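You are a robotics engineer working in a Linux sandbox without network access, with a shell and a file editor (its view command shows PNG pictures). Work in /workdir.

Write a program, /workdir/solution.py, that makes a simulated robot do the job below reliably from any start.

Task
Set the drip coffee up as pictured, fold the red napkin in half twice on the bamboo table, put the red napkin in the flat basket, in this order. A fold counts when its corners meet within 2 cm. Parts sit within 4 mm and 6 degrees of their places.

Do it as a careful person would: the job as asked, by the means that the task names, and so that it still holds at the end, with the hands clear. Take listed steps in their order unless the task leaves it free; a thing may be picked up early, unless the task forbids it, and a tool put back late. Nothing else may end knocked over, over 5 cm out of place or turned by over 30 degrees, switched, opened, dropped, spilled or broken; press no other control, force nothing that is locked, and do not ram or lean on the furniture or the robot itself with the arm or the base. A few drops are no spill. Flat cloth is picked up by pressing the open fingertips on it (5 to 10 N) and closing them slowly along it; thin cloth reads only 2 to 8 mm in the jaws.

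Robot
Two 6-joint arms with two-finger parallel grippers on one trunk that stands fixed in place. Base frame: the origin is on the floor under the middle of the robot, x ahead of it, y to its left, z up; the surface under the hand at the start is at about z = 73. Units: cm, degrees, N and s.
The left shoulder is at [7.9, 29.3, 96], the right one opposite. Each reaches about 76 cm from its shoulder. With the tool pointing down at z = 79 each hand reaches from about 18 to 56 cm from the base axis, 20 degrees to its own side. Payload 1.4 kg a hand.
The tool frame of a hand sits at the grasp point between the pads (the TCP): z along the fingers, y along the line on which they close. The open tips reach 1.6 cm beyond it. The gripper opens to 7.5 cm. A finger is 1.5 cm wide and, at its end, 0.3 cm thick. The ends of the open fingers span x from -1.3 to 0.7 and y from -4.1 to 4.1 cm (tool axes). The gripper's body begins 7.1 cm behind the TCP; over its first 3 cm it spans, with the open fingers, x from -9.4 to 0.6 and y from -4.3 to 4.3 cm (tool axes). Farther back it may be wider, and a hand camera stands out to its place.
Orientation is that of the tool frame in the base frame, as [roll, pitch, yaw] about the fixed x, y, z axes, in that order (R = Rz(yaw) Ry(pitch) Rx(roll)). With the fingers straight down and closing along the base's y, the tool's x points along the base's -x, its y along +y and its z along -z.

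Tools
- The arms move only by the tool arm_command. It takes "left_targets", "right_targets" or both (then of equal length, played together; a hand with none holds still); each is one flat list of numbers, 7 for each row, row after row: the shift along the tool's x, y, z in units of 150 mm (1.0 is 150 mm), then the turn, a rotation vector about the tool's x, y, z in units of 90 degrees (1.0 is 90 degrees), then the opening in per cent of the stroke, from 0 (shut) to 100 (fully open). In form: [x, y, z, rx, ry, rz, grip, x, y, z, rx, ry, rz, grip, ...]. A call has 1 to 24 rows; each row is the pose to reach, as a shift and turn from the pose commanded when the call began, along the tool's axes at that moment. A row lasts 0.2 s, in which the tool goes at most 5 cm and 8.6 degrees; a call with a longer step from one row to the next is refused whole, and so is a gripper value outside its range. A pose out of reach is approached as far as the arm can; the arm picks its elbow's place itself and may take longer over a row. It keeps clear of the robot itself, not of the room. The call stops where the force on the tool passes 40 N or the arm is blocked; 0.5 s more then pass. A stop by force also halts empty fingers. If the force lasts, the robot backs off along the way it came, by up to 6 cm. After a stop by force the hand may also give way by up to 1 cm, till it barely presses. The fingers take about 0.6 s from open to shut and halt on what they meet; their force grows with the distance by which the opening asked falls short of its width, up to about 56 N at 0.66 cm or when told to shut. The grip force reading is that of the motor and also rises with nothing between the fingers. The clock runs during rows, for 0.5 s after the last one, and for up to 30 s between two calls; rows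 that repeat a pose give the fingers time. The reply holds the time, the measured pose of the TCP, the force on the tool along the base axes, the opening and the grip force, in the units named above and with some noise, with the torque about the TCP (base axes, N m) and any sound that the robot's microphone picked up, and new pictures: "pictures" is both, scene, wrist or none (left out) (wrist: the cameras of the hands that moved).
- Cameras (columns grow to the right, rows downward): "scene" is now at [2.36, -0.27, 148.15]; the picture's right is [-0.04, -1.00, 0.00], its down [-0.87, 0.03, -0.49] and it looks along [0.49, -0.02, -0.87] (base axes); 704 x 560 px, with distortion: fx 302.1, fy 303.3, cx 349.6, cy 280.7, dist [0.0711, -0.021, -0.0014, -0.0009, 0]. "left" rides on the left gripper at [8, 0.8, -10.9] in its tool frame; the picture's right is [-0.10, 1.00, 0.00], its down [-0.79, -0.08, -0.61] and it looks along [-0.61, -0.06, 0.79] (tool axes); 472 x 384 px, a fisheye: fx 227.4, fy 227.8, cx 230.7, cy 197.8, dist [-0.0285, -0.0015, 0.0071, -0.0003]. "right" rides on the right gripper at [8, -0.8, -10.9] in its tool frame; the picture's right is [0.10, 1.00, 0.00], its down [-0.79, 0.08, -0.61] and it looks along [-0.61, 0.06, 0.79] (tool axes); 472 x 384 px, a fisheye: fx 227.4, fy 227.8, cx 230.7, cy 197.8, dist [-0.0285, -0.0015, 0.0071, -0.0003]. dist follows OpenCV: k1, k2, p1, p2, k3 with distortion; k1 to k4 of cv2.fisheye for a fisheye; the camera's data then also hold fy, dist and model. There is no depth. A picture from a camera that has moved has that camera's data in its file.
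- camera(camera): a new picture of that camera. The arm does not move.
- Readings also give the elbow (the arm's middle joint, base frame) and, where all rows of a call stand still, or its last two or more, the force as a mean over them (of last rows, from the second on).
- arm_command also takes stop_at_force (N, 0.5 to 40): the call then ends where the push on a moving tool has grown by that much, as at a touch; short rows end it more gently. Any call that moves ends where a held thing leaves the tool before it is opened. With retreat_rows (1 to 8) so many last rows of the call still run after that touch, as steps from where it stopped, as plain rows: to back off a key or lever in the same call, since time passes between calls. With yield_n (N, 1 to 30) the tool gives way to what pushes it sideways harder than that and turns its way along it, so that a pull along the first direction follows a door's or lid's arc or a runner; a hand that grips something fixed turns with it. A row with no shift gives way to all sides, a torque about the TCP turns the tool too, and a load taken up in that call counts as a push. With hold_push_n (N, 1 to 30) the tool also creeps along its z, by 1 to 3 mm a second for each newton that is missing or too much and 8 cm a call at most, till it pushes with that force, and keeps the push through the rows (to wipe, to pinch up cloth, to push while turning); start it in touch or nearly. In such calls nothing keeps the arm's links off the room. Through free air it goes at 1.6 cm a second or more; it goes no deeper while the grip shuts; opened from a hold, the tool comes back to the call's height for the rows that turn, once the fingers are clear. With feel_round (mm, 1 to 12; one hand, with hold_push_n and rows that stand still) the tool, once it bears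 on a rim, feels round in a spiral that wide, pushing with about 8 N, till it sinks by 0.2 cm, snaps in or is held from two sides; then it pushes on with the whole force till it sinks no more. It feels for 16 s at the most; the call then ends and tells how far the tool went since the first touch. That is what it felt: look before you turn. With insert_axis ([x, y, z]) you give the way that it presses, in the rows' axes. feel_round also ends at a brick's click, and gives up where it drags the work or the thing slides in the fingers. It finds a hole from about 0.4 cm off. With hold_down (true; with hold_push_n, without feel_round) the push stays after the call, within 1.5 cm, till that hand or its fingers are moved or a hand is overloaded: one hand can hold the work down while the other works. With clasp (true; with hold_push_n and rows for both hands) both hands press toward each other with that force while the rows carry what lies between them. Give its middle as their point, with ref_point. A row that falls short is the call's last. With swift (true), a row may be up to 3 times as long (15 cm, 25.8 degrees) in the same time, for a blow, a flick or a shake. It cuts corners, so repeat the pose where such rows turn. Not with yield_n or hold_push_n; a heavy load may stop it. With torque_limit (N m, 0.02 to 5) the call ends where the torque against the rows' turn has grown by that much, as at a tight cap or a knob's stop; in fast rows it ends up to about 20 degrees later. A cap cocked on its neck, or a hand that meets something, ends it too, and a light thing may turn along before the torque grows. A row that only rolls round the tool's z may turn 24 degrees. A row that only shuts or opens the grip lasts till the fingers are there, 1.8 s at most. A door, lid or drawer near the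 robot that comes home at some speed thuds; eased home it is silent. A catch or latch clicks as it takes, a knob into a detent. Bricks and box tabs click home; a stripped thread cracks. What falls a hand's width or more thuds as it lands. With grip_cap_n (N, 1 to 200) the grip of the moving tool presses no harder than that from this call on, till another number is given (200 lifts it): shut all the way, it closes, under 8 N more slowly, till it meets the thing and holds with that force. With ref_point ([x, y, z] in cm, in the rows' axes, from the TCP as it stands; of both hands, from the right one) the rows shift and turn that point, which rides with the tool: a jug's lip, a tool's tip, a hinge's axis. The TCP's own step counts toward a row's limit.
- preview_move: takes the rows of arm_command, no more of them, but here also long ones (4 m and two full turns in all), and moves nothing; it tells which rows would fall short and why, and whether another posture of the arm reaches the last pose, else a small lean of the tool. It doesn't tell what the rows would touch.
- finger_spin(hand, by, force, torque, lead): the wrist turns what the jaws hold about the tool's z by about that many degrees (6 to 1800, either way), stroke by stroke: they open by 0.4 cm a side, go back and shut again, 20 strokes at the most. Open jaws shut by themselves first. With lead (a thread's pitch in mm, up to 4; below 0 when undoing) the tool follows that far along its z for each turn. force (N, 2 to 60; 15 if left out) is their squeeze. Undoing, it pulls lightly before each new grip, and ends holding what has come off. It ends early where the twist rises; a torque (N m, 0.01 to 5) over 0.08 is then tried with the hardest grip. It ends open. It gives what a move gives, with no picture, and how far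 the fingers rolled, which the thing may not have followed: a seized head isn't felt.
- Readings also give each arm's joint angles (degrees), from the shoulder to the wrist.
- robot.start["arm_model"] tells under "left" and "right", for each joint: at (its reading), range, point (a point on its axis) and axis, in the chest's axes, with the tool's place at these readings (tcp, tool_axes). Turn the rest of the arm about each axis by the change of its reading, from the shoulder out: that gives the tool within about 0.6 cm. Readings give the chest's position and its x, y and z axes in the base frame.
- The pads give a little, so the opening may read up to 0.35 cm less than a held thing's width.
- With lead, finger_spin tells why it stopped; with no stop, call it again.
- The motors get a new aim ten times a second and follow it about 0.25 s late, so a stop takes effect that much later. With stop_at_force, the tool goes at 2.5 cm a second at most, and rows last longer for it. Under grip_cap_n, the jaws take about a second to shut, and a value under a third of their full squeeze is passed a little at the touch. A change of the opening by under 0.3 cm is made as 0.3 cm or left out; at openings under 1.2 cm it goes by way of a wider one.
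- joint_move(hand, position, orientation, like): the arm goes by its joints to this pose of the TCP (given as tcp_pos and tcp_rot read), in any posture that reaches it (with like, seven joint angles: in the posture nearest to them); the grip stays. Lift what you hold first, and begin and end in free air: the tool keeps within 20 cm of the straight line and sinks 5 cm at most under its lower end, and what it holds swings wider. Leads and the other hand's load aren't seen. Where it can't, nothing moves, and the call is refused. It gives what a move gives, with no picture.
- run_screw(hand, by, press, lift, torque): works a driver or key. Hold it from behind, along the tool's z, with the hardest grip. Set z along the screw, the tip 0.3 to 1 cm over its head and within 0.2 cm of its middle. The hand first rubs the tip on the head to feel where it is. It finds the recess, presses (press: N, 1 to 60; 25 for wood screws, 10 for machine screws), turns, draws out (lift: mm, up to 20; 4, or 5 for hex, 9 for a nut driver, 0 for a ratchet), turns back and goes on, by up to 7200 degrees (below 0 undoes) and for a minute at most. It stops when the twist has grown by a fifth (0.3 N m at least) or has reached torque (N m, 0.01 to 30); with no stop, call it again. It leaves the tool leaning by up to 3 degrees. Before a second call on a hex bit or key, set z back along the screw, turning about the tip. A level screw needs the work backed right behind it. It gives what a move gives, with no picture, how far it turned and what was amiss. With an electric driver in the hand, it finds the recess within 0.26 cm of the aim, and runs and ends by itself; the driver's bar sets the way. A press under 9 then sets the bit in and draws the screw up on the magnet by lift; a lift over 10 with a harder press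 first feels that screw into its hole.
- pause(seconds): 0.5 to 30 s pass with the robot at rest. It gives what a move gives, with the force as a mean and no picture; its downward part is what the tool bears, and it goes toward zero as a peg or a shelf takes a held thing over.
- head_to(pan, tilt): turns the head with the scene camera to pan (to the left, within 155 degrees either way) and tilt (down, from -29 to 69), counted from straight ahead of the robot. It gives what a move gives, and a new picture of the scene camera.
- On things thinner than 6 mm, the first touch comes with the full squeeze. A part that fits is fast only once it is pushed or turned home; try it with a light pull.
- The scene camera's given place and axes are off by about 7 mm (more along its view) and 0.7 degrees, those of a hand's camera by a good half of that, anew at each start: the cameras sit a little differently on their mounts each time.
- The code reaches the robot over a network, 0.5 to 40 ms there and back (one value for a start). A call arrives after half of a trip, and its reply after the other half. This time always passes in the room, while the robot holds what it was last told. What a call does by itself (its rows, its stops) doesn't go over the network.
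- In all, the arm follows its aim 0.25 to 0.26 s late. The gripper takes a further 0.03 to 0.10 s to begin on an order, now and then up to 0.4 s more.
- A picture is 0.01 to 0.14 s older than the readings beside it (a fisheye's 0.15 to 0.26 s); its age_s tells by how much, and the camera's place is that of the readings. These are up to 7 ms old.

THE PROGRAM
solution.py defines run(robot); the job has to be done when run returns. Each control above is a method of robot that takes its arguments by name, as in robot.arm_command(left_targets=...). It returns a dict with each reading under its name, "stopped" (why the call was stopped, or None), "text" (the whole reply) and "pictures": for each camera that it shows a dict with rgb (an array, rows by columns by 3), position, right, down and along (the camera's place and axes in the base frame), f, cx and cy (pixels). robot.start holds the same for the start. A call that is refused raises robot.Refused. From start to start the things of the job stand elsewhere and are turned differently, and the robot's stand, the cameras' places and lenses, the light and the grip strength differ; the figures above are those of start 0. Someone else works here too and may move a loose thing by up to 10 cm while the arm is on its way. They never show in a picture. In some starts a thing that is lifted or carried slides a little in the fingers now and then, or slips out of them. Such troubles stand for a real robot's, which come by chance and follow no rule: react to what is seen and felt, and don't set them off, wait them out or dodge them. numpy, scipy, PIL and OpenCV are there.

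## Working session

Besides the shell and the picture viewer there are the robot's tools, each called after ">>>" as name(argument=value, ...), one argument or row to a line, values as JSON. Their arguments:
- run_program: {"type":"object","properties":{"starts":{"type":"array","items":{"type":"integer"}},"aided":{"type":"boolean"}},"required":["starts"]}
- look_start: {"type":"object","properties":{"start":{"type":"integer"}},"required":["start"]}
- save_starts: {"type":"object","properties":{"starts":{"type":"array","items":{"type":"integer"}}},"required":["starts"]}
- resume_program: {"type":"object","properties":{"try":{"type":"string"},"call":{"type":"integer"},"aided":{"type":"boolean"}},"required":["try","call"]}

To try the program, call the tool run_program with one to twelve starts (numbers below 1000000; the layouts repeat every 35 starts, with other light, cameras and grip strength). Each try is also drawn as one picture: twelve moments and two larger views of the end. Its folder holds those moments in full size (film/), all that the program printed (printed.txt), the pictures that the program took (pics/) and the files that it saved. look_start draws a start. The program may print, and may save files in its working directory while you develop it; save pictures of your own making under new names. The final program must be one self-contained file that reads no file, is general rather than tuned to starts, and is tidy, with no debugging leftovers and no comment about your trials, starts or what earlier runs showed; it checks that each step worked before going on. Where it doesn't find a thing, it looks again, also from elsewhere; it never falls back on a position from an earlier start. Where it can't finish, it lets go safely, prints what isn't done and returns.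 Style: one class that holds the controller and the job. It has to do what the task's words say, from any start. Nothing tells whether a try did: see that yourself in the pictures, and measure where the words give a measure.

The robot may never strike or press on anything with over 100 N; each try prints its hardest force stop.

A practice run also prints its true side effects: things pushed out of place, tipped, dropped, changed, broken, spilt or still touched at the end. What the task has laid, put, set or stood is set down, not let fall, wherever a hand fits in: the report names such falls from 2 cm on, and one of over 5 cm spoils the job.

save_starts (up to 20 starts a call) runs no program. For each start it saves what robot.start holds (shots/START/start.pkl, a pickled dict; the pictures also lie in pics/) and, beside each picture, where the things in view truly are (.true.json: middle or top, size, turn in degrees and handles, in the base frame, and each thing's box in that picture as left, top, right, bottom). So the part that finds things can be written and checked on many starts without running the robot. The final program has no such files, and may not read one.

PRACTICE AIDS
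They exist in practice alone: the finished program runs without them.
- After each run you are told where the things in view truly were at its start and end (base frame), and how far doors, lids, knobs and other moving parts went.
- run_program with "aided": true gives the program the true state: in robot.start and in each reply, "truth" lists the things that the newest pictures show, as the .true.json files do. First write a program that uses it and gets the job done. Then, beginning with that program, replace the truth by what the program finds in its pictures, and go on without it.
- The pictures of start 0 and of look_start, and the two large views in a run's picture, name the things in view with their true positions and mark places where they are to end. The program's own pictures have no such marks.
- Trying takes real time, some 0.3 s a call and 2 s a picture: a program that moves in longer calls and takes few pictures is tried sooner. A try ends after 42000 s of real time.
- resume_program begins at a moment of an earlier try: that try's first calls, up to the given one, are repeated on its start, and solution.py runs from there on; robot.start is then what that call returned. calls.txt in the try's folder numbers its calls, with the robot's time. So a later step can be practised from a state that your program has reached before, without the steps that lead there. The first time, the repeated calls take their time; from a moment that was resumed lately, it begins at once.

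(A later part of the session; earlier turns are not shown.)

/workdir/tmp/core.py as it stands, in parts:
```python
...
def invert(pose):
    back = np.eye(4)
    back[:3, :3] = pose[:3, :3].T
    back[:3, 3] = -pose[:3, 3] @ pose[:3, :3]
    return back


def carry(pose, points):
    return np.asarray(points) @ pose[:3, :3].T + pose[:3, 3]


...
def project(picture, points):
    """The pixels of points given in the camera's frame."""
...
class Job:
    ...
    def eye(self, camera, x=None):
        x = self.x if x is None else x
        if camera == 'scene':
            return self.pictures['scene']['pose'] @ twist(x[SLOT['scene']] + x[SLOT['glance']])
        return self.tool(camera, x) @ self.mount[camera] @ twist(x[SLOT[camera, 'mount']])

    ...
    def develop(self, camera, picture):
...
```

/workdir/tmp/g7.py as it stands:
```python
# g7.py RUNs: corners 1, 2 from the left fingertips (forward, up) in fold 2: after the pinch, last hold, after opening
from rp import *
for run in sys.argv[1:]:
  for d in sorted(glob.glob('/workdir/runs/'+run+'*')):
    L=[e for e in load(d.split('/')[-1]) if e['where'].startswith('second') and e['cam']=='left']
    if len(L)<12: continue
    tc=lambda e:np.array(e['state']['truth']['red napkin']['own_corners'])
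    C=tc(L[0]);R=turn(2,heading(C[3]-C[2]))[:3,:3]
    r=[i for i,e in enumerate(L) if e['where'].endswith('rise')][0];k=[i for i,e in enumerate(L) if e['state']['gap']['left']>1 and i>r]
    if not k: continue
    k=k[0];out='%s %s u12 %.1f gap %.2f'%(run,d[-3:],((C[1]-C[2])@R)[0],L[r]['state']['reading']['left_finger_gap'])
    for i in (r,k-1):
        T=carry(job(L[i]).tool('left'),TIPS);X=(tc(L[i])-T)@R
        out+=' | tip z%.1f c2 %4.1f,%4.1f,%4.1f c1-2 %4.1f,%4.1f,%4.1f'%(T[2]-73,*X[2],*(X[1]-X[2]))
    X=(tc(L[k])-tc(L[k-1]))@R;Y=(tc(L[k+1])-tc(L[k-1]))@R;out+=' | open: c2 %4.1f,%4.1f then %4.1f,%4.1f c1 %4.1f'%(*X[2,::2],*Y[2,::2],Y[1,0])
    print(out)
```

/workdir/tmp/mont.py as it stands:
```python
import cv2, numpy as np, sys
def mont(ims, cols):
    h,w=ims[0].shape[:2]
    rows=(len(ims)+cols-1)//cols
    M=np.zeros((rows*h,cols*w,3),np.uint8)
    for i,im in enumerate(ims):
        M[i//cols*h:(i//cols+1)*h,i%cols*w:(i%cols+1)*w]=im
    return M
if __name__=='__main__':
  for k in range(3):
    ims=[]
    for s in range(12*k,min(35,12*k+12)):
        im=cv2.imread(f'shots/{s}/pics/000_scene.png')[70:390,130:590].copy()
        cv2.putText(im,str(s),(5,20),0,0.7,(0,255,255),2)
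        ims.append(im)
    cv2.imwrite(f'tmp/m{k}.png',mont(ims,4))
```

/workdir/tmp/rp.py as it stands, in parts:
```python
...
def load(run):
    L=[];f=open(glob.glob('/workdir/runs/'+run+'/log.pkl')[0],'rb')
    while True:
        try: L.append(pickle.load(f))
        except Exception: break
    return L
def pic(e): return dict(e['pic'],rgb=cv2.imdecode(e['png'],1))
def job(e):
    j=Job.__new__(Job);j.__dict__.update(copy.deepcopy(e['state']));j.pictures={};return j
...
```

>>> run_program(
  starts=[735,736,737,741,744,747,751,752,756,758,740,742],
  aided=true,
)

```text
start 735: the program ran to its end; ended at 112 s after 50 calls; force stops 0; side effects: none; picture: runs/037_start735/film.png
truly, at the start (base frame, cm): coffee server middle [54.8, -5.6, 73.9], turned -92.0 degrees; small tumbler middle [38.6, 1.0, 76.9], turned -78.0 degrees; phin cup middle [31.9, -9.8, 76.0], turned -90.0 degrees; phin press middle [29.8, 2.6, 75.0], turned -76.0 degrees; phin lid middle [42.6, -7.6, 74.5], turned -97.0 degrees; milk pot middle [32.0, -17.5, 75.3], turned -90.0 degrees; small tea cup middle [42.6, -16.1, 75.1], turned -94.0 degrees; red napkin middle [46.7, 19.9, 73.0], its own corners [[30.3, 34.8, 73.1], [31.8, 4.6, 73.1], [62.1, 5.6, 73.1], [60.6, 35.8, 73.1]], 100% lying open; bamboo table top [60.0, 36.5, 73.0], turned -90.0 degrees; guest basket top [43.6, -31.4, 73.4], turned -91.0 degrees; flat basket middle [43.6, -31.4, 74.2], turned -91.0 degrees
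truly, at the end (base frame, cm): coffee server middle [54.8, -5.6, 73.9], turned -92.0 degrees; small tumbler middle [34.1, 18.2, 76.9], turned -110.0 degrees; phin cup middle [31.9, -9.8, 76.0], turned -90.0 degrees; phin press middle [29.8, 2.6, 75.0], turned -76.0 degrees; phin lid middle [42.6, -7.6, 74.5], turned -97.0 degrees; milk pot middle [32.0, -17.5, 75.3], turned -90.0 degrees; small tea cup middle [42.6, -16.1, 75.1], turned -94.0 degrees; red napkin middle [54.5, 23.3, 74.6], its own corners [[64.3, 25.8, 73.1], [56.4, 28.7, 75.5], [42.1, 22.6, 73.1], [60.1, 30.2, 74.1]], 31% lying open; bamboo table top [60.0, 36.5, 73.0], turned -90.0 degrees; guest basket top [43.6, -31.4, 73.4], turned -91.0 degrees; flat basket middle [43.6, -31.4, 74.2], turned -91.0 degrees

start 736: the program ran to its end; ended at 316 s after 129 calls; force stops 0; side effects: none; picture: runs/037_start736/film.png
truly, at the start (base frame, cm): coffee server middle [61.7, -20.1, 73.9], turned -80.0 degrees; small tumbler middle [44.4, -10.0, 76.9], turned -99.0 degrees; phin cup middle [39.4, -19.6, 76.0], turned -87.0 degrees; phin press middle [34.0, -7.3, 75.0], turned -93.0 degrees; phin lid middle [48.2, -19.2, 74.5], turned -87.0 degrees; milk pot middle [39.4, -28.5, 75.3], turned -84.0 degrees; small tea cup middle [48.8, -27.9, 75.1], turned -84.0 degrees; red napkin middle [52.0, 11.3, 73.0], its own corners [[34.8, 25.3, 73.1], [38.0, -4.8, 73.1], [68.2, -2.1, 73.1], [65.0, 27.9, 73.1]], 100% lying open; bamboo table top [65.0, 26.5, 73.0], turned -90.0 degrees; guest basket top [48.1, -43.2, 73.4], turned -91.0 degrees; flat basket middle [48.1, -43.2, 74.2], turned -91.0 degrees
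truly, at the end (base frame, cm): coffee server middle [61.7, -20.1, 73.9], turned -80.0 degrees; small tumbler middle [44.4, -10.0, 76.9], turned -99.0 degrees; phin cup middle [39.4, -19.6, 76.0], turned -87.0 degrees; phin press middle [34.0, -7.3, 75.0], turned -93.0 degrees; phin lid middle [48.2, -19.2, 74.5], turned -87.0 degrees; milk pot middle [39.4, -28.5, 75.3], turned -84.0 degrees; small tea cup middle [48.8, -27.9, 75.1], turned -84.0 degrees; red napkin middle [43.3, 5.8, 73.6], its own corners [[48.9, 13.4, 73.1], [47.8, 14.7, 73.2], [49.0, 14.2, 73.1], [47.8, 14.4, 73.1]], 27% lying open; bamboo table top [65.0, 26.5, 73.0], turned -90.0 degrees; guest basket top [48.1, -43.2, 73.4], turned -91.0 degrees; flat basket middle [48.1, -43.2, 74.2], turned -91.0 degrees

start 737: the program ran to its end; ended at 344 s after 145 calls; force stops 0; side effects: none; picture: runs/037_start737/film.png
truly, at the start (base frame, cm): coffee server middle [61.3, -5.0, 73.9], turned -93.0 degrees; small tumbler middle [43.8, 0.7, 76.9], turned -10.0 degrees; phin cup middle [38.0, -8.7, 76.0], turned -90.0 degrees; phin press middle [35.6, 1.7, 75.0], turned 104.0 degrees; phin lid middle [46.1, -8.8, 74.5], turned -90.0 degrees; milk pot middle [36.4, -16.2, 75.3], turned -86.0 degrees; small tea cup middle [43.9, -16.3, 75.1], turned -89.0 degrees; red napkin middle [46.4, 21.7, 73.0], its own corners [[31.4, 38.1, 73.1], [30.1, 7.9, 73.1], [60.4, 6.0, 73.1], [61.7, 36.2, 73.1]], 100% lying open; bamboo table top [65.0, 36.5, 73.0], turned -90.0 degrees; guest basket top [45.3, -32.7, 73.4], turned -99.0 degrees; flat basket middle [45.3, -32.7, 74.2], turned -99.0 degrees
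truly, at the end (base frame, cm): coffee server middle [61.4, -5.0, 73.9], turned -94.0 degrees; small tumbler middle [50.7, 0.9, 75.6], turned -48.0 degrees; phin cup middle [38.0, -8.7, 76.0], turned -90.0 degrees; phin press middle [35.6, 1.7, 75.0], turned 104.0 degrees; phin lid middle [46.1, -8.8, 74.5], turned -90.0 degrees; milk pot middle [36.4, -16.2, 75.3], turned -86.0 degrees; small tea cup middle [43.9, -16.3, 75.1], turned -89.0 degrees; red napkin middle [41.6, 4.9, 73.7], its own corners [[44.5, 14.3, 73.1], [41.6, 12.4, 73.5], [42.9, 14.6, 73.4], [42.1, 14.7, 73.1]], 26% lying open; bamboo table top [65.0, 36.5, 73.0], turned -90.0 degrees; guest basket top [45.3, -32.7, 73.4], turned -99.0 degrees; flat basket middle [45.3, -32.7, 74.2], turned -99.0 degrees; coffee leaflet middle [87.9, -5.9, 86.3], turned -92.0 degrees

start 741: the program ran to its end; ended at 325 s after 138 calls; force stops 0; side effects: none; picture: runs/037_start741/film.png
truly, at the start (base frame, cm): coffee server middle [56.1, -22.8, 73.9], turned -94.0 degrees; small tumbler middle [38.5, -13.8, 76.9], turned -152.0 degrees; phin cup middle [31.0, -23.6, 76.0], turned -172.0 degrees; phin press middle [29.7, -13.2, 75.0], turned -174.0 degrees; phin lid middle [42.5, -23.5, 74.5], turned -86.0 degrees; milk pot middle [33.9, -31.6, 75.3], turned -95.0 degrees; small tea cup middle [42.5, -32.3, 75.1], turned -91.0 degrees; red napkin middle [45.2, 7.6, 73.0], its own corners [[29.3, 23.1, 73.1], [29.8, -7.2, 73.1], [60.2, -7.3, 73.1], [59.6, 23.0, 73.1]], 100% lying open; bamboo table top [60.0, 21.5, 73.0], turned -90.0 degrees; guest basket top [42.6, -47.4, 73.4], turned -85.0 degrees; flat basket middle [42.6, -47.4, 74.2], turned -85.0 degrees;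 coffee leaflet middle [75.3, -23.4, 86.3], turned -90.0 degrees
truly, at the end (base frame, cm): coffee server middle [56.1, -22.8, 73.9], turned -94.0 degrees; small tumbler middle [38.5, -13.8, 76.9], turned -152.0 degrees; phin cup middle [31.0, -23.6, 76.0], turned -172.0 degrees; phin press middle [29.7, -13.2, 75.0], turned -174.0 degrees; phin lid middle [42.5, -23.5, 74.5], turned -86.0 degrees; milk pot middle [33.9, -31.6, 75.3], turned -95.0 degrees; small tea cup middle [42.5, -32.3, 75.1], turned -91.0 degrees; red napkin middle [41.8, 3.9, 73.5], its own corners [[48.7, 10.1, 73.2], [46.8, 12.0, 73.4], [47.5, 12.6, 73.2], [46.5, 13.1, 73.1]], 29% lying open; bamboo table top [60.0, 21.5, 73.0], turned -90.0 degrees; guest basket top [42.6, -47.4, 73.4], turned -85.0 degrees; flat basket middle [42.6, -47.4, 74.2], turned -85.0 degrees; teal t-shirt middle [51.6, 50.5, 73.2], its own corners (two of the hem, then the upper outer ends) [[29.7, 32.3, 73.2], [27.3, 65.5, 73.2], [61.3, 76.5, 73.3], [64.8, 26.2, 73.3]], the middle of its top edge [71.8, 52.0, 73.2], 100% lying open

start 744: the program ran to its end; ended at 340 s after 150 calls; force stops 0; side effects: none; picture: runs/037_start744/film.png
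truly, at the start (base frame, cm): coffee server middle [64.5, -24.0, 73.9], turned -90.0 degrees; small tumbler middle [50.0, -13.8, 76.9], turned -97.0 degrees; phin cup middle [43.4, -23.8, 76.0], turned -170.0 degrees; phin press middle [40.1, -12.7, 75.0], turned -91.0 degrees; phin lid middle [52.5, -22.0, 74.5], turned -80.0 degrees; milk pot middle [40.1, -34.0, 75.3], turned -90.0 degrees; small tea cup middle [51.0, -32.2, 75.1], turned -83.0 degrees; red napkin middle [53.2, 6.3, 73.0], its own corners [[39.0, 23.4, 73.1], [36.3, -6.7, 73.1], [66.5, -10.1, 73.1], [69.2, 20.0, 73.1]], 100% lying open; bamboo table top [70.0, 21.5, 73.0], turned -90.0 degrees; guest basket top [54.0, -48.4, 73.4], turned -94.0 degrees; flat basket middle [54.0, -48.4, 74.2], turned -94.0 degrees
truly, at the end (base frame, cm): coffee server middle [64.5, -24.0, 73.9], turned -90.0 degrees; small tumbler middle [53.0, -14.6, 75.6], turned -100.0 degrees; phin cup middle [43.4, -23.8, 76.0], turned -170.0 degrees; phin press middle [40.1, -12.7, 75.0], turned -91.0 degrees; phin lid middle [52.5, -22.0, 74.5], turned -80.0 degrees; milk pot middle [40.1, -34.0, 75.3], turned -90.0 degrees; small tea cup middle [51.0, -32.2, 75.1], turned -83.0 degrees; red napkin middle [47.9, -4.5, 73.4], its own corners [[54.5, 4.2, 73.1], [54.0, 3.7, 74.0], [54.5, 1.3, 73.4], [53.4, 4.0, 73.1]], 27% lying open; bamboo table top [70.0, 21.5, 73.0], turned -90.0 degrees; flat basket middle [54.0, -48.4, 74.2], turned -94.0 degrees

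start 747: the program ran to its end; ended at 336 s after 141 calls; force stops 0; side effects: none; picture: runs/037_start747/film.png
truly, at the start (base frame, cm): coffee server middle [61.4, -17.6, 73.9], turned -85.0 degrees; small tumbler middle [43.5, -9.9, 76.9], turned 165.0 degrees; phin cup middle [38.9, -18.8, 76.0], turned 0.0 degrees; phin press middle [32.5, -11.2, 75.0], turned -7.0 degrees; phin lid middle [47.8, -19.0, 74.5], turned -90.0 degrees; milk pot middle [34.2, -27.9, 75.3], turned 20.0 degrees; small tea cup middle [43.3, -27.2, 75.1], turned -78.0 degrees; red napkin middle [48.7, 11.4, 73.0], its own corners [[33.3, 27.4, 73.1], [32.8, -2.9, 73.1], [63.2, -3.9, 73.1], [63.6, 26.3, 73.1]], 100% lying open; bamboo table top [65.0, 26.5, 73.0], turned -90.0 degrees; guest basket top [46.0, -42.3, 73.4], turned -90.0 degrees; flat basket middle [46.0, -42.3, 74.2], turned -90.0 degrees
truly, at the end (base frame, cm): coffee server middle [61.4, -17.6, 73.9], turned -85.0 degrees; small tumbler middle [43.5, -9.9, 76.9], turned 165.0 degrees; phin cup middle [38.9, -18.8, 76.0], turned 0.0 degrees; phin press middle [32.5, -11.2, 75.0], turned -7.0 degrees; phin lid middle [47.8, -19.0, 74.5], turned -90.0 degrees; milk pot middle [34.2, -27.9, 75.3], turned 20.0 degrees; small tea cup middle [43.3, -27.2, 75.1], turned -78.0 degrees; red napkin middle [44.0, 3.3, 73.5], its own corners [[50.0, 11.5, 73.1], [49.4, 12.1, 73.9], [50.5, 9.9, 73.2], [48.9, 11.8, 73.1]], 26% lying open; bamboo table top [65.0, 26.5, 73.0], turned -90.0 degrees; guest basket top [46.0, -42.3, 73.4], turned -90.0 degrees; flat basket middle [46.0, -42.3, 74.2], turned -90.0 degrees

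start 751: the program ran to its end; ended at 341 s after 147 calls; force stops 0; side effects: none; picture: runs/037_start751/film.png
truly, at the start (base frame, cm): coffee server middle [65.5, -25.1, 73.9], turned -95.0 degrees; small tumbler middle [51.8, -15.2, 76.9], turned -100.0 degrees; phin cup middle [40.6, -23.3, 76.0], turned -71.0 degrees; phin press middle [42.4, -13.0, 75.0], turned -108.0 degrees; phin lid middle [52.6, -23.5, 74.5], turned -93.0 degrees; milk pot middle [42.4, -32.9, 75.3], turned -93.0 degrees; small tea cup middle [50.4, -31.3, 75.1], turned -96.0 degrees; red napkin middle [55.5, 7.2, 73.0], its own corners [[40.9, 23.9, 73.1], [38.9, -6.2, 73.1], [69.1, -8.9, 73.1], [71.2, 21.3, 73.1]], 100% lying open; bamboo table top [70.0, 21.5, 73.0], turned -90.0 degrees; guest basket top [54.5, -48.0, 73.4], turned -83.0 degrees; flat basket middle [54.5, -48.0, 74.2], turned -83.0 degrees
truly, at the end (base frame, cm): coffee server middle [65.5, -25.1, 73.9], turned -95.0 degrees; small tumbler middle [51.7, -15.0, 76.9], turned -107.0 degrees; phin cup middle [40.6, -23.3, 76.0], turned -71.0 degrees; phin press middle [42.4, -13.0, 75.0], turned -108.0 degrees; phin lid middle [52.6, -23.5, 74.5], turned -93.0 degrees; milk pot middle [42.4, -32.9, 75.3], turned -93.0 degrees; small tea cup middle [50.4, -31.3, 75.1], turned -96.0 degrees; red napkin middle [48.3, 1.5, 73.4], its own corners [[53.6, 9.3, 73.2], [52.0, 10.5, 73.2], [51.6, 10.9, 73.1], [52.2, 10.7, 73.1]], 29% lying open; bamboo table top [70.0, 21.5, 73.0], turned -90.0 degrees; guest basket top [54.5, -48.0, 73.4], turned -83.0 degrees

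start 752: the program ran to its end; ended at 340 s after 147 calls; force stops 0; side effects: none; picture: runs/037_start752/film.png
truly, at the start (base frame, cm): coffee server middle [66.1, -21.6, 73.9], turned -89.0 degrees; small tumbler middle [53.3, -10.6, 76.9], turned -97.0 degrees; phin cup middle [44.3, -19.0, 76.0], turned -88.0 degrees; phin press middle [45.0, -9.6, 75.0], turned -95.0 degrees; phin lid middle [53.7, -19.7, 74.5], turned -90.0 degrees; milk pot middle [41.7, -27.5, 75.3], turned -43.0 degrees; small tea cup middle [49.3, -27.1, 75.1], turned -98.0 degrees; red napkin middle [55.1, 10.9, 73.0], its own corners [[39.6, 26.8, 73.1], [39.3, -3.5, 73.1], [69.7, -4.3, 73.1], [69.9, 25.9, 73.1]], 100% lying open; bamboo table top [70.0, 26.5, 73.0], turned -90.0 degrees; guest basket top [51.1, -42.9, 73.4], turned -86.0 degrees; flat basket middle [51.1, -42.9, 74.2], turned -86.0 degrees
truly, at the end (base frame, cm): coffee server middle [66.1, -21.6, 73.9], turned -89.0 degrees; small tumbler middle [54.1, -12.3, 76.9], turned -84.0 degrees; phin cup middle [44.3, -19.0, 76.0], turned -88.0 degrees; phin press middle [44.9, -12.1, 75.0], turned -92.0 degrees; phin lid middle [53.7, -19.7, 74.5], turned -90.0 degrees; milk pot middle [41.7, -27.5, 75.3], turned -43.0 degrees; small tea cup middle [49.3, -27.1, 75.1], turned -98.0 degrees; red napkin middle [48.7, -3.9, 73.5], its own corners [[54.8, 2.9, 73.2], [56.0, 2.8, 73.1], [54.5, 4.5, 73.1], [54.5, 4.3, 73.1]], 28% lying open; bamboo table top [70.0, 26.5, 73.0], turned -90.0 degrees; guest basket top [51.1, -42.9, 73.4], turned -86.0 degrees; flat basket middle [51.1, -42.9, 74.2], turned -86.0 degrees

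start 756: the program ran to its end; ended at 319 s after 136 calls; force stops 0; side effects: none; picture: runs/037_start756/film.png
truly, at the start (base frame, cm): coffee server middle [59.7, -15.0, 73.9], turned -89.0 degrees; small tumbler middle [47.1, -10.2, 76.9], turned -113.0 degrees; phin cup middle [37.8, -18.5, 76.0], turned -93.0 degrees; phin press middle [36.2, -9.0, 75.0], turned 55.0 degrees; phin lid middle [47.8, -19.0, 74.5], turned -90.0 degrees; milk pot middle [37.2, -26.2, 75.3], turned -87.0 degrees; small tea cup middle [44.1, -26.6, 75.1], turned 98.0 degrees; red napkin middle [47.5, 12.2, 73.0], its own corners [[31.3, 27.3, 73.1], [32.4, -2.9, 73.1], [62.8, -2.3, 73.1], [61.6, 27.9, 73.1]], 100% lying open; bamboo table top [65.0, 26.5, 73.0], turned -90.0 degrees; guest basket top [47.9, -42.0, 73.4], turned -85.0 degrees; flat basket middle [47.9, -42.0, 74.2], turned -85.0 degrees
truly, at the end (base frame, cm): coffee server middle [59.7, -15.0, 73.9], turned -89.0 degrees; small tumbler middle [47.4, -9.4, 76.9], turned -99.0 degrees; phin cup middle [37.8, -18.5, 76.0], turned -93.0 degrees; phin press middle [36.2, -9.0, 75.0], turned 55.0 degrees; phin lid middle [47.8, -19.0, 74.5], turned -90.0 degrees; milk pot middle [37.2, -26.2, 75.3], turned -87.0 degrees; small tea cup middle [44.1, -26.6, 75.1], turned 98.0 degrees; red napkin middle [43.6, 5.5, 73.5], its own corners [[48.6, 12.4, 73.2], [49.9, 13.3, 73.1], [48.8, 14.9, 73.9], [47.7, 14.6, 73.1]], 30% lying open; bamboo table top [65.0, 26.5, 73.0], turned -90.0 degrees; guest basket top [47.9, -42.0, 73.4], turned -85.0 degrees; flat basket middle [47.9, -42.0, 74.2], turned -85.0 degrees

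start 758: the program ran to its end; ended at 327 s after 144 calls; force stops 0; side effects: none; picture: runs/037_start758/film.png
truly, at the start (base frame, cm): coffee server middle [64.5, -23.6, 73.9], turned 3.0 degrees; small tumbler middle [50.1, -15.2, 76.9], turned -70.0 degrees; phin cup middle [39.2, -22.4, 76.0], turned -93.0 degrees; phin press middle [35.1, -14.2, 75.0], turned -88.0 degrees; phin lid middle [50.3, -24.1, 74.5], turned -83.0 degrees; milk pot middle [34.9, -33.9, 75.3], turned 174.0 degrees; small tea cup middle [44.4, -31.7, 75.1], turned -102.0 degrees; red napkin middle [48.0, 6.5, 73.0], its own corners [[32.0, 21.8, 73.1], [32.7, -8.4, 73.1], [63.1, -8.2, 73.1], [62.3, 22.0, 73.1]], 100% lying open; bamboo table top [65.0, 21.5, 73.0], turned -90.0 degrees; guest basket top [51.0, -47.1, 73.4], turned -87.0 degrees; flat basket middle [51.0, -47.1, 74.2], turned -87.0 degrees
truly, at the end (base frame, cm): coffee server middle [64.5, -23.6, 73.9], turned 3.0 degrees; small tumbler middle [57.9, -14.3, 75.6], turned -83.0 degrees; phin cup middle [39.2, -22.4, 76.0], turned -93.0 degrees; phin press middle [35.1, -14.2, 75.0], turned -88.0 degrees; phin lid middle [50.3, -24.1, 74.5], turned -83.0 degrees; milk pot middle [34.9, -33.9, 75.3], turned 174.0 degrees; small tea cup middle [44.4, -31.7, 75.1], turned -102.0 degrees; red napkin middle [44.1, 3.8, 73.5], its own corners [[51.4, 11.0, 73.2], [49.6, 12.0, 73.7], [49.7, 10.8, 74.2], [49.7, 11.9, 73.1]], 27% lying open; bamboo table top [65.0, 21.5, 73.0], turned -90.0 degrees; guest basket top [51.0, -47.1, 73.4], turned -87.0 degrees; flat basket middle [51.0, -47.1, 74.2], turned -87.0 degrees; teal t-shirt middle [56.6, 50.5, 73.2], its own corners (two of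 the hem, then the upper outer ends) [[34.7, 32.3, 73.2], [32.3, 65.5, 73.2], [66.3, 76.5, 73.3], [69.8, 26.2, 73.3]], the middle of its top edge [76.8, 52.0, 73.2], 100% lying open

start 740: the program ran to its end; ended at 343 s after 150 calls; force stops 0; side effects: guest napkin is still touched; picture: runs/037_start740/film.png
truly, at the start (base frame, cm): coffee server middle [70.4, -15.0, 73.9], turned -79.0 degrees; small tumbler middle [54.8, -11.6, 76.9], turned -92.0 degrees; phin cup middle [43.2, -18.0, 76.0], turned -87.0 degrees; phin press middle [45.3, -9.4, 75.0], turned -117.0 degrees; phin lid middle [54.1, -19.1, 74.5], turned -86.0 degrees; milk pot middle [44.5, -27.0, 75.3], turned -18.0 degrees; small tea cup middle [57.6, -26.6, 75.1], turned -100.0 degrees; red napkin middle [58.6, 12.3, 73.0], its own corners [[43.5, 28.6, 73.1], [42.5, -1.7, 73.1], [72.8, -3.3, 73.1], [73.8, 26.9, 73.1]], 100% lying open; bamboo table top [70.0, 26.5, 73.0], turned -90.0 degrees; guest basket top [53.5, -42.6, 73.4], turned -90.0 degrees; flat basket middle [53.5, -42.6, 74.2], turned -90.0 degrees
truly, at the end (base frame, cm): coffee server middle [70.4, -15.0, 73.9], turned -79.0 degrees; small tumbler middle [49.7, -36.7, 76.9], turned 147.0 degrees; phin cup middle [42.2, -16.6, 76.1], turned -100.0 degrees; phin press middle [45.3, -9.4, 75.0], turned -117.0 degrees; phin lid middle [48.2, -29.9, 74.5], turned -123.0 degrees; milk pot middle [44.4, -27.0, 75.3], turned -18.0 degrees; small tea cup middle [68.3, -33.9, 75.2], turned 61.0 degrees; red napkin middle [57.1, -38.0, 74.3], its own corners [[58.5, -24.9, 74.2], [62.6, -41.9, 73.1], [63.3, -41.9, 73.4], [58.8, -26.9, 75.7]], 24% lying open; bamboo table top [70.0, 26.5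, 73.0], turned -90.0 degrees; guest basket top [52.8, -52.0, 73.4], turned -106.0 degrees; flat basket middle [52.8, -52.0, 74.2], turned -106.0 degrees; coffee leaflet middle [93.0, -24.0, 86.3], turned -90.0 degrees

start 742: the program ran to its end; ended at 314 s after 135 calls; force stops 0; side effects: none; picture: runs/037_start742/film.png
truly, at the start (base frame, cm): coffee server middle [51.9, -24.5, 73.9], turned -72.0 degrees; small tumbler middle [37.8, -15.2, 76.9], turned -92.0 degrees; phin cup middle [28.8, -23.8, 76.0], turned -84.0 degrees; phin press middle [27.2, -12.2, 75.0], turned -81.0 degrees; phin lid middle [37.8, -23.9, 74.5], turned -89.0 degrees; milk pot middle [26.5, -32.3, 75.3], turned -83.0 degrees; small tea cup middle [36.4, -32.7, 75.1], turned -111.0 degrees; red napkin middle [37.5, 6.6, 73.0], its own corners [[22.8, 23.2, 73.1], [21.0, -7.0, 73.1], [51.3, -9.3, 73.1], [53.0, 20.9, 73.1]], 100% lying open; bamboo table top [55.0, 21.5, 73.0], turned -90.0 degrees; guest basket top [35.7, -47.6, 73.4], turned -91.0 degrees; flat basket middle [35.7, -47.6, 74.2], turned -91.0 degrees
truly, at the end (base frame, cm): coffee server middle [51.9, -24.5, 73.9], turned -72.0 degrees; small tumbler middle [37.8, -15.2, 76.9], turned -92.0 degrees; phin cup middle [28.8, -23.8, 76.0], turned -84.0 degrees; phin press middle [27.2, -12.2, 75.0], turned -81.0 degrees; phin lid middle [37.8, -23.9, 74.5], turned -89.0 degrees; milk pot middle [26.5, -32.3, 75.3], turned -83.0 degrees; small tea cup middle [36.4, -32.7, 75.1], turned -111.0 degrees; red napkin middle [41.8, 3.1, 73.5], its own corners [[46.6, 10.3, 73.1], [45.3, 12.6, 73.2], [45.0, 13.3, 73.9], [45.5, 12.1, 73.1]], 29% lying open; bamboo table top [55.0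, 21.5, 73.0], turned -90.0 degrees; guest basket top [35.7, -47.6, 73.4], turned -91.0 degrees; flat basket middle [35.7, -47.6, 74.2], turned -91.0 degrees; teal t-shirt middle [46.6, 50.5, 73.2], its own corners (two of the hem, then the upper outer ends) [[24.7, 32.3, 73.2], [22.3, 65.5, 73.2], [56.3, 76.5, 73.3], [59.8, 26.2, 73.3]], the middle of its top edge [66.8, 52.0, 73.2], 100% lying open
```

```bash
cd /workdir/tmp; python3 sm.py 037 F1 opn F2 | cut -c1-250; python3 g8.py 037; python3 g7.py 037
```

```text
735 {'coffee': 0} ['the napkin does not lie fit for folding', 'the napkin does not lie fit for folding', 'the napkin does not lie fit for folding', 'the napkin does not lie fit for folding', 'the napkin does not lie fit for folding', 'the napkin does
   F1 #30 a 23 0-3  2.2,-5.7,-1.0 | 1-2 15.5, 0.1, 2.4 
736 {'coffee': 0, 'low1': 2, 'way1': ((8, 6.5), (3, 3.2)), 'fore2': 4.5} ["the napkin's corner is not where it was", "the napkin's corner is not where it was", "the napkin's corner is not where it was", "the napkin's corner is not where it was", "the
   F1 #30 a  9 0-3  0.9,-2.3, 0.6 | 1-2  1.5,-1.4, 0.3 
   opn#57 a 10 0-3  0.8,-1.3, 0.0 | 1-2  0.2, 0.5,-1.4 | 2-3 -0.2,-0.3, 1.5 MAX 2.1 xy 1.7
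   F2 #62 a 13 0-3  0.8,-1.2, 0.0 | 1-2 -1.1, 0.8, 0.1 | 2-3  1.1,-0.5, 0.0 MAX 1.7 xy 1.7
737 {'coffee': 0, 'low1': 2, 'way1': ((8, 6.5), (3, 3.2)), 'inset3': 4.5} ["the napkin's corner is not where it was", "the napkin's corner is not where it was", "the napkin's corner is not where it was", "the napkin's corner is not where it was", "th
   F1 #30 a  9 0-3  1.1,-2.5, 0.6 | 1-2  2.1,-1.3, 0.5 
   opn#57 a 33 0-3  1.7,-2.0, 0.0 | 1-2 -1.1,-0.9,-1.4 | 2-3 -0.6,-0.8, 2.4 MAX 3.5 xy 3.4
   F2 #62 a 36 0-3  1.7,-1.6, 0.0 | 1-2 -2.4,-1.0, 0.1 | 2-3  0.6,-0.6, 0.3 MAX 3.5 xy 3.4
740 {'coffee': 0, 'low1': 2, 'way1': ((8, 6.5), (3, 3.2)), 'fore2': 4.5, 'inset3': 4.5} ['the napkin does not lie in the basket', '                                              ^'] upt: cap
   F1 #30 a 13 0-3  0.5,-2.6, 0.6 | 1-2  1.2,-1.8, 0.1 
   opn#57 a 16 0-3  0.9,-1.9, 0.1 | 1-2  1.4,-1.0,-0.6 | 2-3 -1.2,-0.3, 1.1 MAX 2.9 xy 2.7
   F2 #62 a 18 0-3  0.9,-1.8, 0.0 | 1-2  0.9,-0.9,-0.2 | 2-3 -1.0, 0.4, 0.3 MAX 2.9 xy 2.9
741 {'coffee': 0, 'low1': 2, 'way1': ((8, 6.5), (3, 3.2)), 'up1': 10, 'hold1': (5.4, 3.5), 'fo ["the napkin's corner is not where it was", "the napkin's corner is not where it was", "the napkin's corner is not where it was", "the napkin's corner is n
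   F1 #30 a 11 0-3  1.3,-4.4, 1.3 | 1-2  2.4,-1.6, 0.4 
   opn#57 a  6 0-3  1.7,-3.3, 0.3 | 1-2 -0.3,-0.4, 0.1 | 2-3  0.2,-0.7, 0.6 MAX 3.7 xy 3.7
   F2 #62 a  8 0-3  1.8,-3.3, 0.1 | 1-2 -0.8,-0.5, 0.2 | 2-3  0.9,-0.6, 0.1 MAX 3.7 xy 3.7
742 {'coffee': 0, 'low1': 2, 'way1': ((8, 6.5), (3, 3.2)), 'up1': 10, 'hold1': (5.4, 3.5), 'fo ["the napkin's corner is not where it was", "the napkin's corner is not where it was", "the napkin's corner is not where it was", "the napkin's corner is n
   F1 #30 a 12 0-3  0.3,-3.1, 0.3 | 1-2  1.7,-1.2, 0.2 
   opn#57 a 15 0-3  0.4,-2.3, 0.0 | 1-2  2.9,-0.4,-0.9 | 2-3 -2.9, 0.5, 1.1 MAX 4.5 xy 4.3
   F2 #62 a 17 0-3  0.5,-2.0, 0.0 | 1-2  0.1,-0.8,-0.7 | 2-3 -0.1, 1.3, 0.8 MAX 3.5 xy 3.4
744 {'coffee': 0, 'fore2': 4.5, 'inset3': 4.5} ["the napkin's corner is not where it was", "the napkin's corner is not where it was", "the napkin's corner is not where it was", "the napkin's corner is not where it was", "the napkin's corner is not wh
   F1 #30 a 11 0-3  1.0,-0.9, 0.2 | 1-2  1.6,-0.3, 0.3 
   opn#57 a 18 0-3  1.1,-0.1, 0.0 | 1-2  0.3, 2.2,-0.1 | 2-3 -0.0,-2.6, 1.6 MAX 3.2 xy 2.7
   F2 #62 a 20 0-3  1.0, 0.1, 0.0 | 1-2 -0.0, 2.2, 0.3 | 2-3  0.4,-2.6, 0.6 MAX 2.8 xy 2.7
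747 {'coffee': 0, 'inset3': 4.5} ["the napkin's corner is not where it was", "the napkin's corner is not where it was", "the napkin's corner is not where it was", "the napkin's corner is not where it was", "the napkin's corner is not where it was", "
   F1 #30 a  8 0-3  0.8,-1.1, 0.2 | 1-2  1.7,-0.2, 0.3 
   opn#57 a  9 0-3  1.0,-0.7, 0.0 | 1-2  0.0, 2.2, 0.2 | 2-3  0.5,-2.2, 0.9 MAX 2.4 xy 2.2
   F2 #62 a 10 0-3  1.0,-0.6, 0.0 | 1-2 -0.3, 2.4, 0.4 | 2-3  0.9,-2.2, 0.4 MAX 2.4 xy 2.4
751 {'coffee': 0, 'low1': 2, 'way1': ((8, 6.5), (3, 3.2))} ["the napkin's corner is not where it was", "the napkin's corner is not where it was", "the napkin's corner is not where it was", "the napkin's corner is not where it was", "the napkin's corn
   F1 #30 a  9 0-3  0.7,-2.5, 0.4 | 1-2  1.3,-1.8, 0.3 
   opn#57 a 14 0-3  0.9,-1.9, 0.1 | 1-2  1.7, 0.6,-2.4 | 2-3 -1.9,-1.1, 2.5 MAX 3.8 xy 2.9
   F2 #62 a 16 0-3  1.0,-1.7, 0.1 | 1-2  0.2,-0.3, 0.1 | 2-3 -0.5, 0.1, 0.0 MAX 2.4 xy 2.4
752 {'coffee': 0, 'low1': 2, 'way1': ((8, 6.5), (3, 3.2)), 'up1': 10, 'hold1': (5.4, 3.5), 'in ["the napkin's corner is not where it was", "the napkin's corner is not where it was", "the napkin's corner is not where it was", "the napkin's corner is n
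   F1 #30 a 11 0-3  0.1,-2.7, 1.0 | 1-2  1.3,-2.1, 0.3 
   opn#57 a 13 0-3  0.2,-1.4, 0.2 | 1-2  1.6,-1.7,-0.1 | 2-3 -0.3, 0.1, 0.5 MAX 2.3 xy 2.3
   F2 #62 a 17 0-3  0.1,-1.3, 0.1 | 1-2  1.3,-2.0, 0.0 | 2-3 -0.0, 0.3, 0.0 MAX 2.3 xy 2.3
756 {'coffee': 0, 'low1': 2, 'way1': ((8, 6.5), (3, 3.2)), 'up1': 10, 'hold1': (5.4, 3.5)} ["the napkin's corner is not where it was", "the napkin's corner is not where it was", "the napkin's corner is not where it was", "the napkin's corner is not w
   F1 #30 a  7 0-3 -1.4,-3.5, 2.5 | 1-2  1.3,-2.5, 0.2 
   opn#57 a 13 0-3  0.2,-2.6, 0.9 | 1-2  3.3,-1.7,-0.8 | 2-3 -1.7,-0.3, 2.1 MAX 3.8 xy 3.7
   F2 #62 a 15 0-3  0.3,-2.4, 0.1 | 1-2  0.6,-1.8,-0.8 | 2-3  1.1,-0.0, 0.8 MAX 2.6 xy 2.6
758 {'coffee': 0, 'fore2': 4.5} ['the arm did not get to where it was sent', "the napkin's corner is not where it was", "the napkin's corner is not where it was", "the napkin's corner is not where it was", "the napkin's corner is not where it was", "
   F1 #30 a  9 0-3  1.1,-2.2, 0.4 | 1-2  2.9,-1.1, 1.8 
   opn#57 a  2 0-3  1.6,-1.6, 0.2 | 1-2  0.9, 0.9,-1.0 | 2-3 -1.0,-1.2, 1.5 MAX 2.9 xy 2.6
   F2 #62 a  5 0-3  1.6,-1.0, 0.1 | 1-2  0.0, 1.2,-0.5 | 2-3 -0.1,-1.1, 1.1 MAX 2.1 xy 2.1
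736 | l sw -0>-13 ln 20> 29 cz0 -0.1 tip z2.2 c-tip z  0.3 pre  1.0,-5.7 F1 -0.1, 3.5 flat  4.0 | r sw  0>  2 ln 20> 25 cz0  0.2 tip z2.2 c-tip z -0.2 pre  1.6,-3.5 F1 -0.1, 2.0 flat  3.7
737 | l sw  0>-11 ln 21> 33 cz0 -0.1 tip z1.5 c-tip z  0.4 pre  1.3,-5.4 F1 -0.2, 2.9 flat  3.9 | r sw  0> 21 ln 21> 30 cz0  0.1 tip z2.3 c-tip z -0.2 pre  2.4,-3.5 F1 -0.2, 2.3 flat  2.5
740 | l sw  0>-26 ln 21> 44 cz0 -0.0 tip z1.9 c-tip z  0.8 pre -0.1,-6.2 F1  0.5, 3.7 flat  3.7 | r sw  0> 12 ln 21> 33 cz0 -0.0 tip z2.2 c-tip z -0.3 pre  1.3,-3.9 F1 -0.1, 2.1 flat  4.1
741 | l sw -0>-15 ln  7> 29 cz0 -0.1 tip z1.8 c-tip z -0.2 pre  1.0,-7.0 F1  0.3, 2.6 flat  3.2 | r sw -0> 13 ln  7> 13 cz0 -0.1 tip z2.3 c-tip z -0.4 pre  2.0,-4.0 F1  0.4, 2.5 flat  3.5
742 | l sw-19>-20 ln  0> 19 cz0 -0.0 tip z1.8 c-tip z  0.2 pre -0.2,-5.9 F1  0.5, 2.8 flat  3.2 | r sw-24>  7 ln-10>  3 cz0 -0.0 tip z2.2 c-tip z -0.4 pre  1.5,-3.8 F1  0.2, 2.6 flat  3.6
744 | l sw  0>-24 ln 21> 43 cz0 -0.2 tip z2.9 c-tip z  0.6 pre  0.8,-6.0 F1  0.2, 5.1 flat  5.7 | r sw  0> 14 ln 21> 34 cz0  0.2 tip z3.4 c-tip z -0.2 pre  1.9,-3.9 F1 -0.3, 3.6 flat  5.3
747 | l sw  0>-15 ln 21> 32 cz0 -0.2 tip z3.2 c-tip z  0.0 pre  1.4,-5.2 F1 -0.5, 4.0 flat  4.4 | r sw  0> 10 ln 21> 28 cz0  0.2 tip z3.3 c-tip z -0.1 pre  1.8,-3.7 F1 -0.1, 3.5 flat  5.8
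751 | l sw  0>-21 ln 21> 40 cz0 -0.1 tip z2.1 c-tip z  0.8 pre  0.5,-6.1 F1  0.2, 3.5 flat  3.6 | r sw  0> 12 ln 21> 36 cz0 -0.1 tip z2.3 c-tip z -0.4 pre  1.8,-3.5 F1 -0.4, 1.7 flat  3.4
752 | l sw  0>-25 ln  7> 43 cz0  0.1 tip z2.1 c-tip z  1.2 pre -0.5,-6.3 F1  0.5, 3.7 flat  4.5 | r sw  0> 15 ln  7> 32 cz0  0.0 tip z2.2 c-tip z -0.6 pre  1.6,-4.0 F1 -0.3, 1.9 flat  3.2
756 | l sw -0>-11 ln  7> 29 cz0  1.7 tip z2.4 c-tip z  2.5 pre -2.0,-6.2 F1  0.7, 2.7 flat  3.3 | r sw -0> -2 ln  7> 26 cz0 -0.4 tip z2.3 c-tip z -0.6 pre  1.4,-3.9 F1 -0.1, 1.4 flat  2.1
758 | l sw -2>-10 ln 20> 30 cz0 -0.7 tip z2.8 c-tip z -1.0 pre  1.7,-4.7 F1 -0.6, 2.5 flat  3.0 | r sw  0>  1 ln 21> 21 cz0  0.3 tip z3.6 c-tip z  0.0 pre  2.4,-3.4 F1  0.5, 2.4 flat  2.5
037 736 u12 1.5 gap 0.21 | tip z1.6 c2  0.0, 1.1, 1.3 c1-2  0.1, 0.1,-0.2 | tip z1.7 c2  0.2, 0.9, 1.3 c1-2  0.0, 0.1,-0.2 | open: c2  3.5,-1.6 then  3.3,-1.4 c1  3.5
037 737 u12 2.1 gap 0.23 | tip z1.7 c2 -0.4,-0.2, 1.6 c1-2  0.2,-0.7,-1.6 | tip z1.7 c2 -0.1, 0.3, 1.5 c1-2  0.0,-1.0,-1.6 | open: c2  1.7, 0.7 then  2.3,-0.7 c1  1.6
037 740 u12 1.2 gap 0.20 | tip z0.8 c2 -0.4, 2.7, 0.1 c1-2 -0.0,-0.1, 1.1 | tip z1.8 c2 -0.4, 2.5,-0.1 c1-2  0.0, 0.2, 1.0 | open: c2  1.8,-0.5 then  1.8,-0.5 c1  3.2
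037 741 u12 2.4 gap 0.17 | tip z2.0 c2 -1.2, 1.2, 1.3 c1-2  0.1,-0.1,-1.5 | tip z1.8 c2 -1.2, 1.7, 0.9 c1-2  0.2,-0.5,-1.4 | open: c2  3.7,-2.2 then  3.6,-2.0 c1  3.0
037 742 u12 1.7 gap 0.22 | tip z1.7 c2 -0.1, 1.7,-0.0 c1-2  0.0,-0.4, 1.3 | tip z1.7 c2 -0.2, 1.9,-0.3 c1-2  0.1,-0.1, 1.4 | open: c2  0.6,-0.2 then  0.6,-0.2 c1  3.4
037 744 u12 1.6 gap 0.20 | tip z0.7 c2  0.4, 1.8, 1.0 c1-2 -0.2, 1.4, 0.2 | tip z1.8 c2  0.2, 1.9, 0.7 c1-2  0.5, 1.3, 0.2 | open: c2  2.7,-0.8 then  2.7,-0.8 c1  2.3
037 747 u12 1.7 gap 0.18 | tip z1.6 c2 -0.5, 0.2, 1.3 c1-2 -0.0, 2.0, 0.1 | tip z1.8 c2 -0.8, 0.3, 1.2 c1-2  0.0, 2.1,-0.3 | open: c2  3.0,-2.1 then  2.9,-2.0 c1  2.9
037 751 u12 1.3 gap 0.22 | tip z0.9 c2 -0.1, 1.1, 0.1 c1-2  0.1,-0.2, 1.0 | tip z1.8 c2 -0.0, 0.8,-0.1 c1-2  0.1,-0.0, 1.0 | open: c2  2.2,-0.3 then  1.6, 0.9 c1  3.1
037 752 u12 1.3 gap 0.21 | tip z0.8 c2  0.3, 1.8, 0.8 c1-2  0.1,-0.6,-0.6 | tip z1.8 c2  0.5, 1.8, 0.7 c1-2  0.1,-0.7,-0.4 | open: c2  3.1,-1.6 then  3.3,-1.9 c1  4.8
037 756 u12 1.3 gap 0.20 | tip z1.2 c2  0.2, 2.4, 0.3 c1-2 -0.1,-2.1, 1.2 | tip z1.7 c2  0.2, 1.6, 0.1 c1-2  0.1,-1.8, 1.6 | open: c2  1.8, 0.4 then  1.8, 0.4 c1  5.1
037 758 u12 2.9 gap 0.16 | tip z1.9 c2 -0.6, 2.7,-0.1 c1-2  0.3,-1.9,-0.5 | tip z1.8 c2  0.3, 1.4, 0.1 c1-2  3.4,-0.0,-1.2 | open: c2  2.4,-0.4 then  2.4,-0.3 c1  0.0
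```

```bash
cd /workdir/tmp && grep -h "hem r" ../runs/037_start736/out.txt | tail -22 | head -8; cat f2.py; python3 - <<'E'
from rp import *
ims=[]
for run in ('736','741','751','742'):
    L=[e for e in load('037_start'+run) if e['where'].startswith('draw') and e['cam']=='right'][:3]
    for e in L:
        im=pic(e)['rgb'][...,::-1].copy();j=job(e);j.develop('right',pic(e));p=j.pictures['right']
        for c in j.corners: u=project(p,carry(invert(j.eye('right')),c));cv2.circle(im,tuple(int(v) for v in u),4,(255,0,0),1)
        im[p['clear']<.9]//=2
        ims.append(im[::-1,::-1])
cv2.imwrite('a.png',mont(ims,3))
E
```

```text
    hem r 1.5 from [35.18 -0.49] by [-0.17 -0.11  0.  ]
    hem r 7 from [49.41  0.19] by None
    hem r 7 from [50.96  0.21] by [0.47 0.21 0.  ]
    hem r 3.5 from [51.43  0.41] by [-0.28 -0.22  0.  ]
    hem r 3 from [52.   1.4] by None
    hem r 4.5 from [52.   1.4] by None
    hem r 6 from [52.   1.4] by None
    hem r 3 from [51.6  0.6] by None
# f2.py cam tags runs : pictures of fold 2 by tag
from rp import *
cam=sys.argv[1];ims=[]
for run in sys.argv[3:]:
    L=[e for e in load(run.replace('_','_start')) if e['where'].startswith(sys.argv[2].split(':')[0]) and e['cam'][0]==cam]
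    for i in sys.argv[2].split(':')[1].split(','):
        e=L[int(i)];im=pic(e)['rgb'][...,::-1][60:260,85:385][::-1,::-1].copy()
        cv2.putText(im,'%s:%d %s'%(run[4:],e['i'],e['where'].split('>')[-1][:6]),(3,14),0,.5,(0,0,0),2);ims.append(im)
cv2.imwrite('/workdir/tmp/a.png',mont(ims,len(sys.argv[2].split(','))))
```

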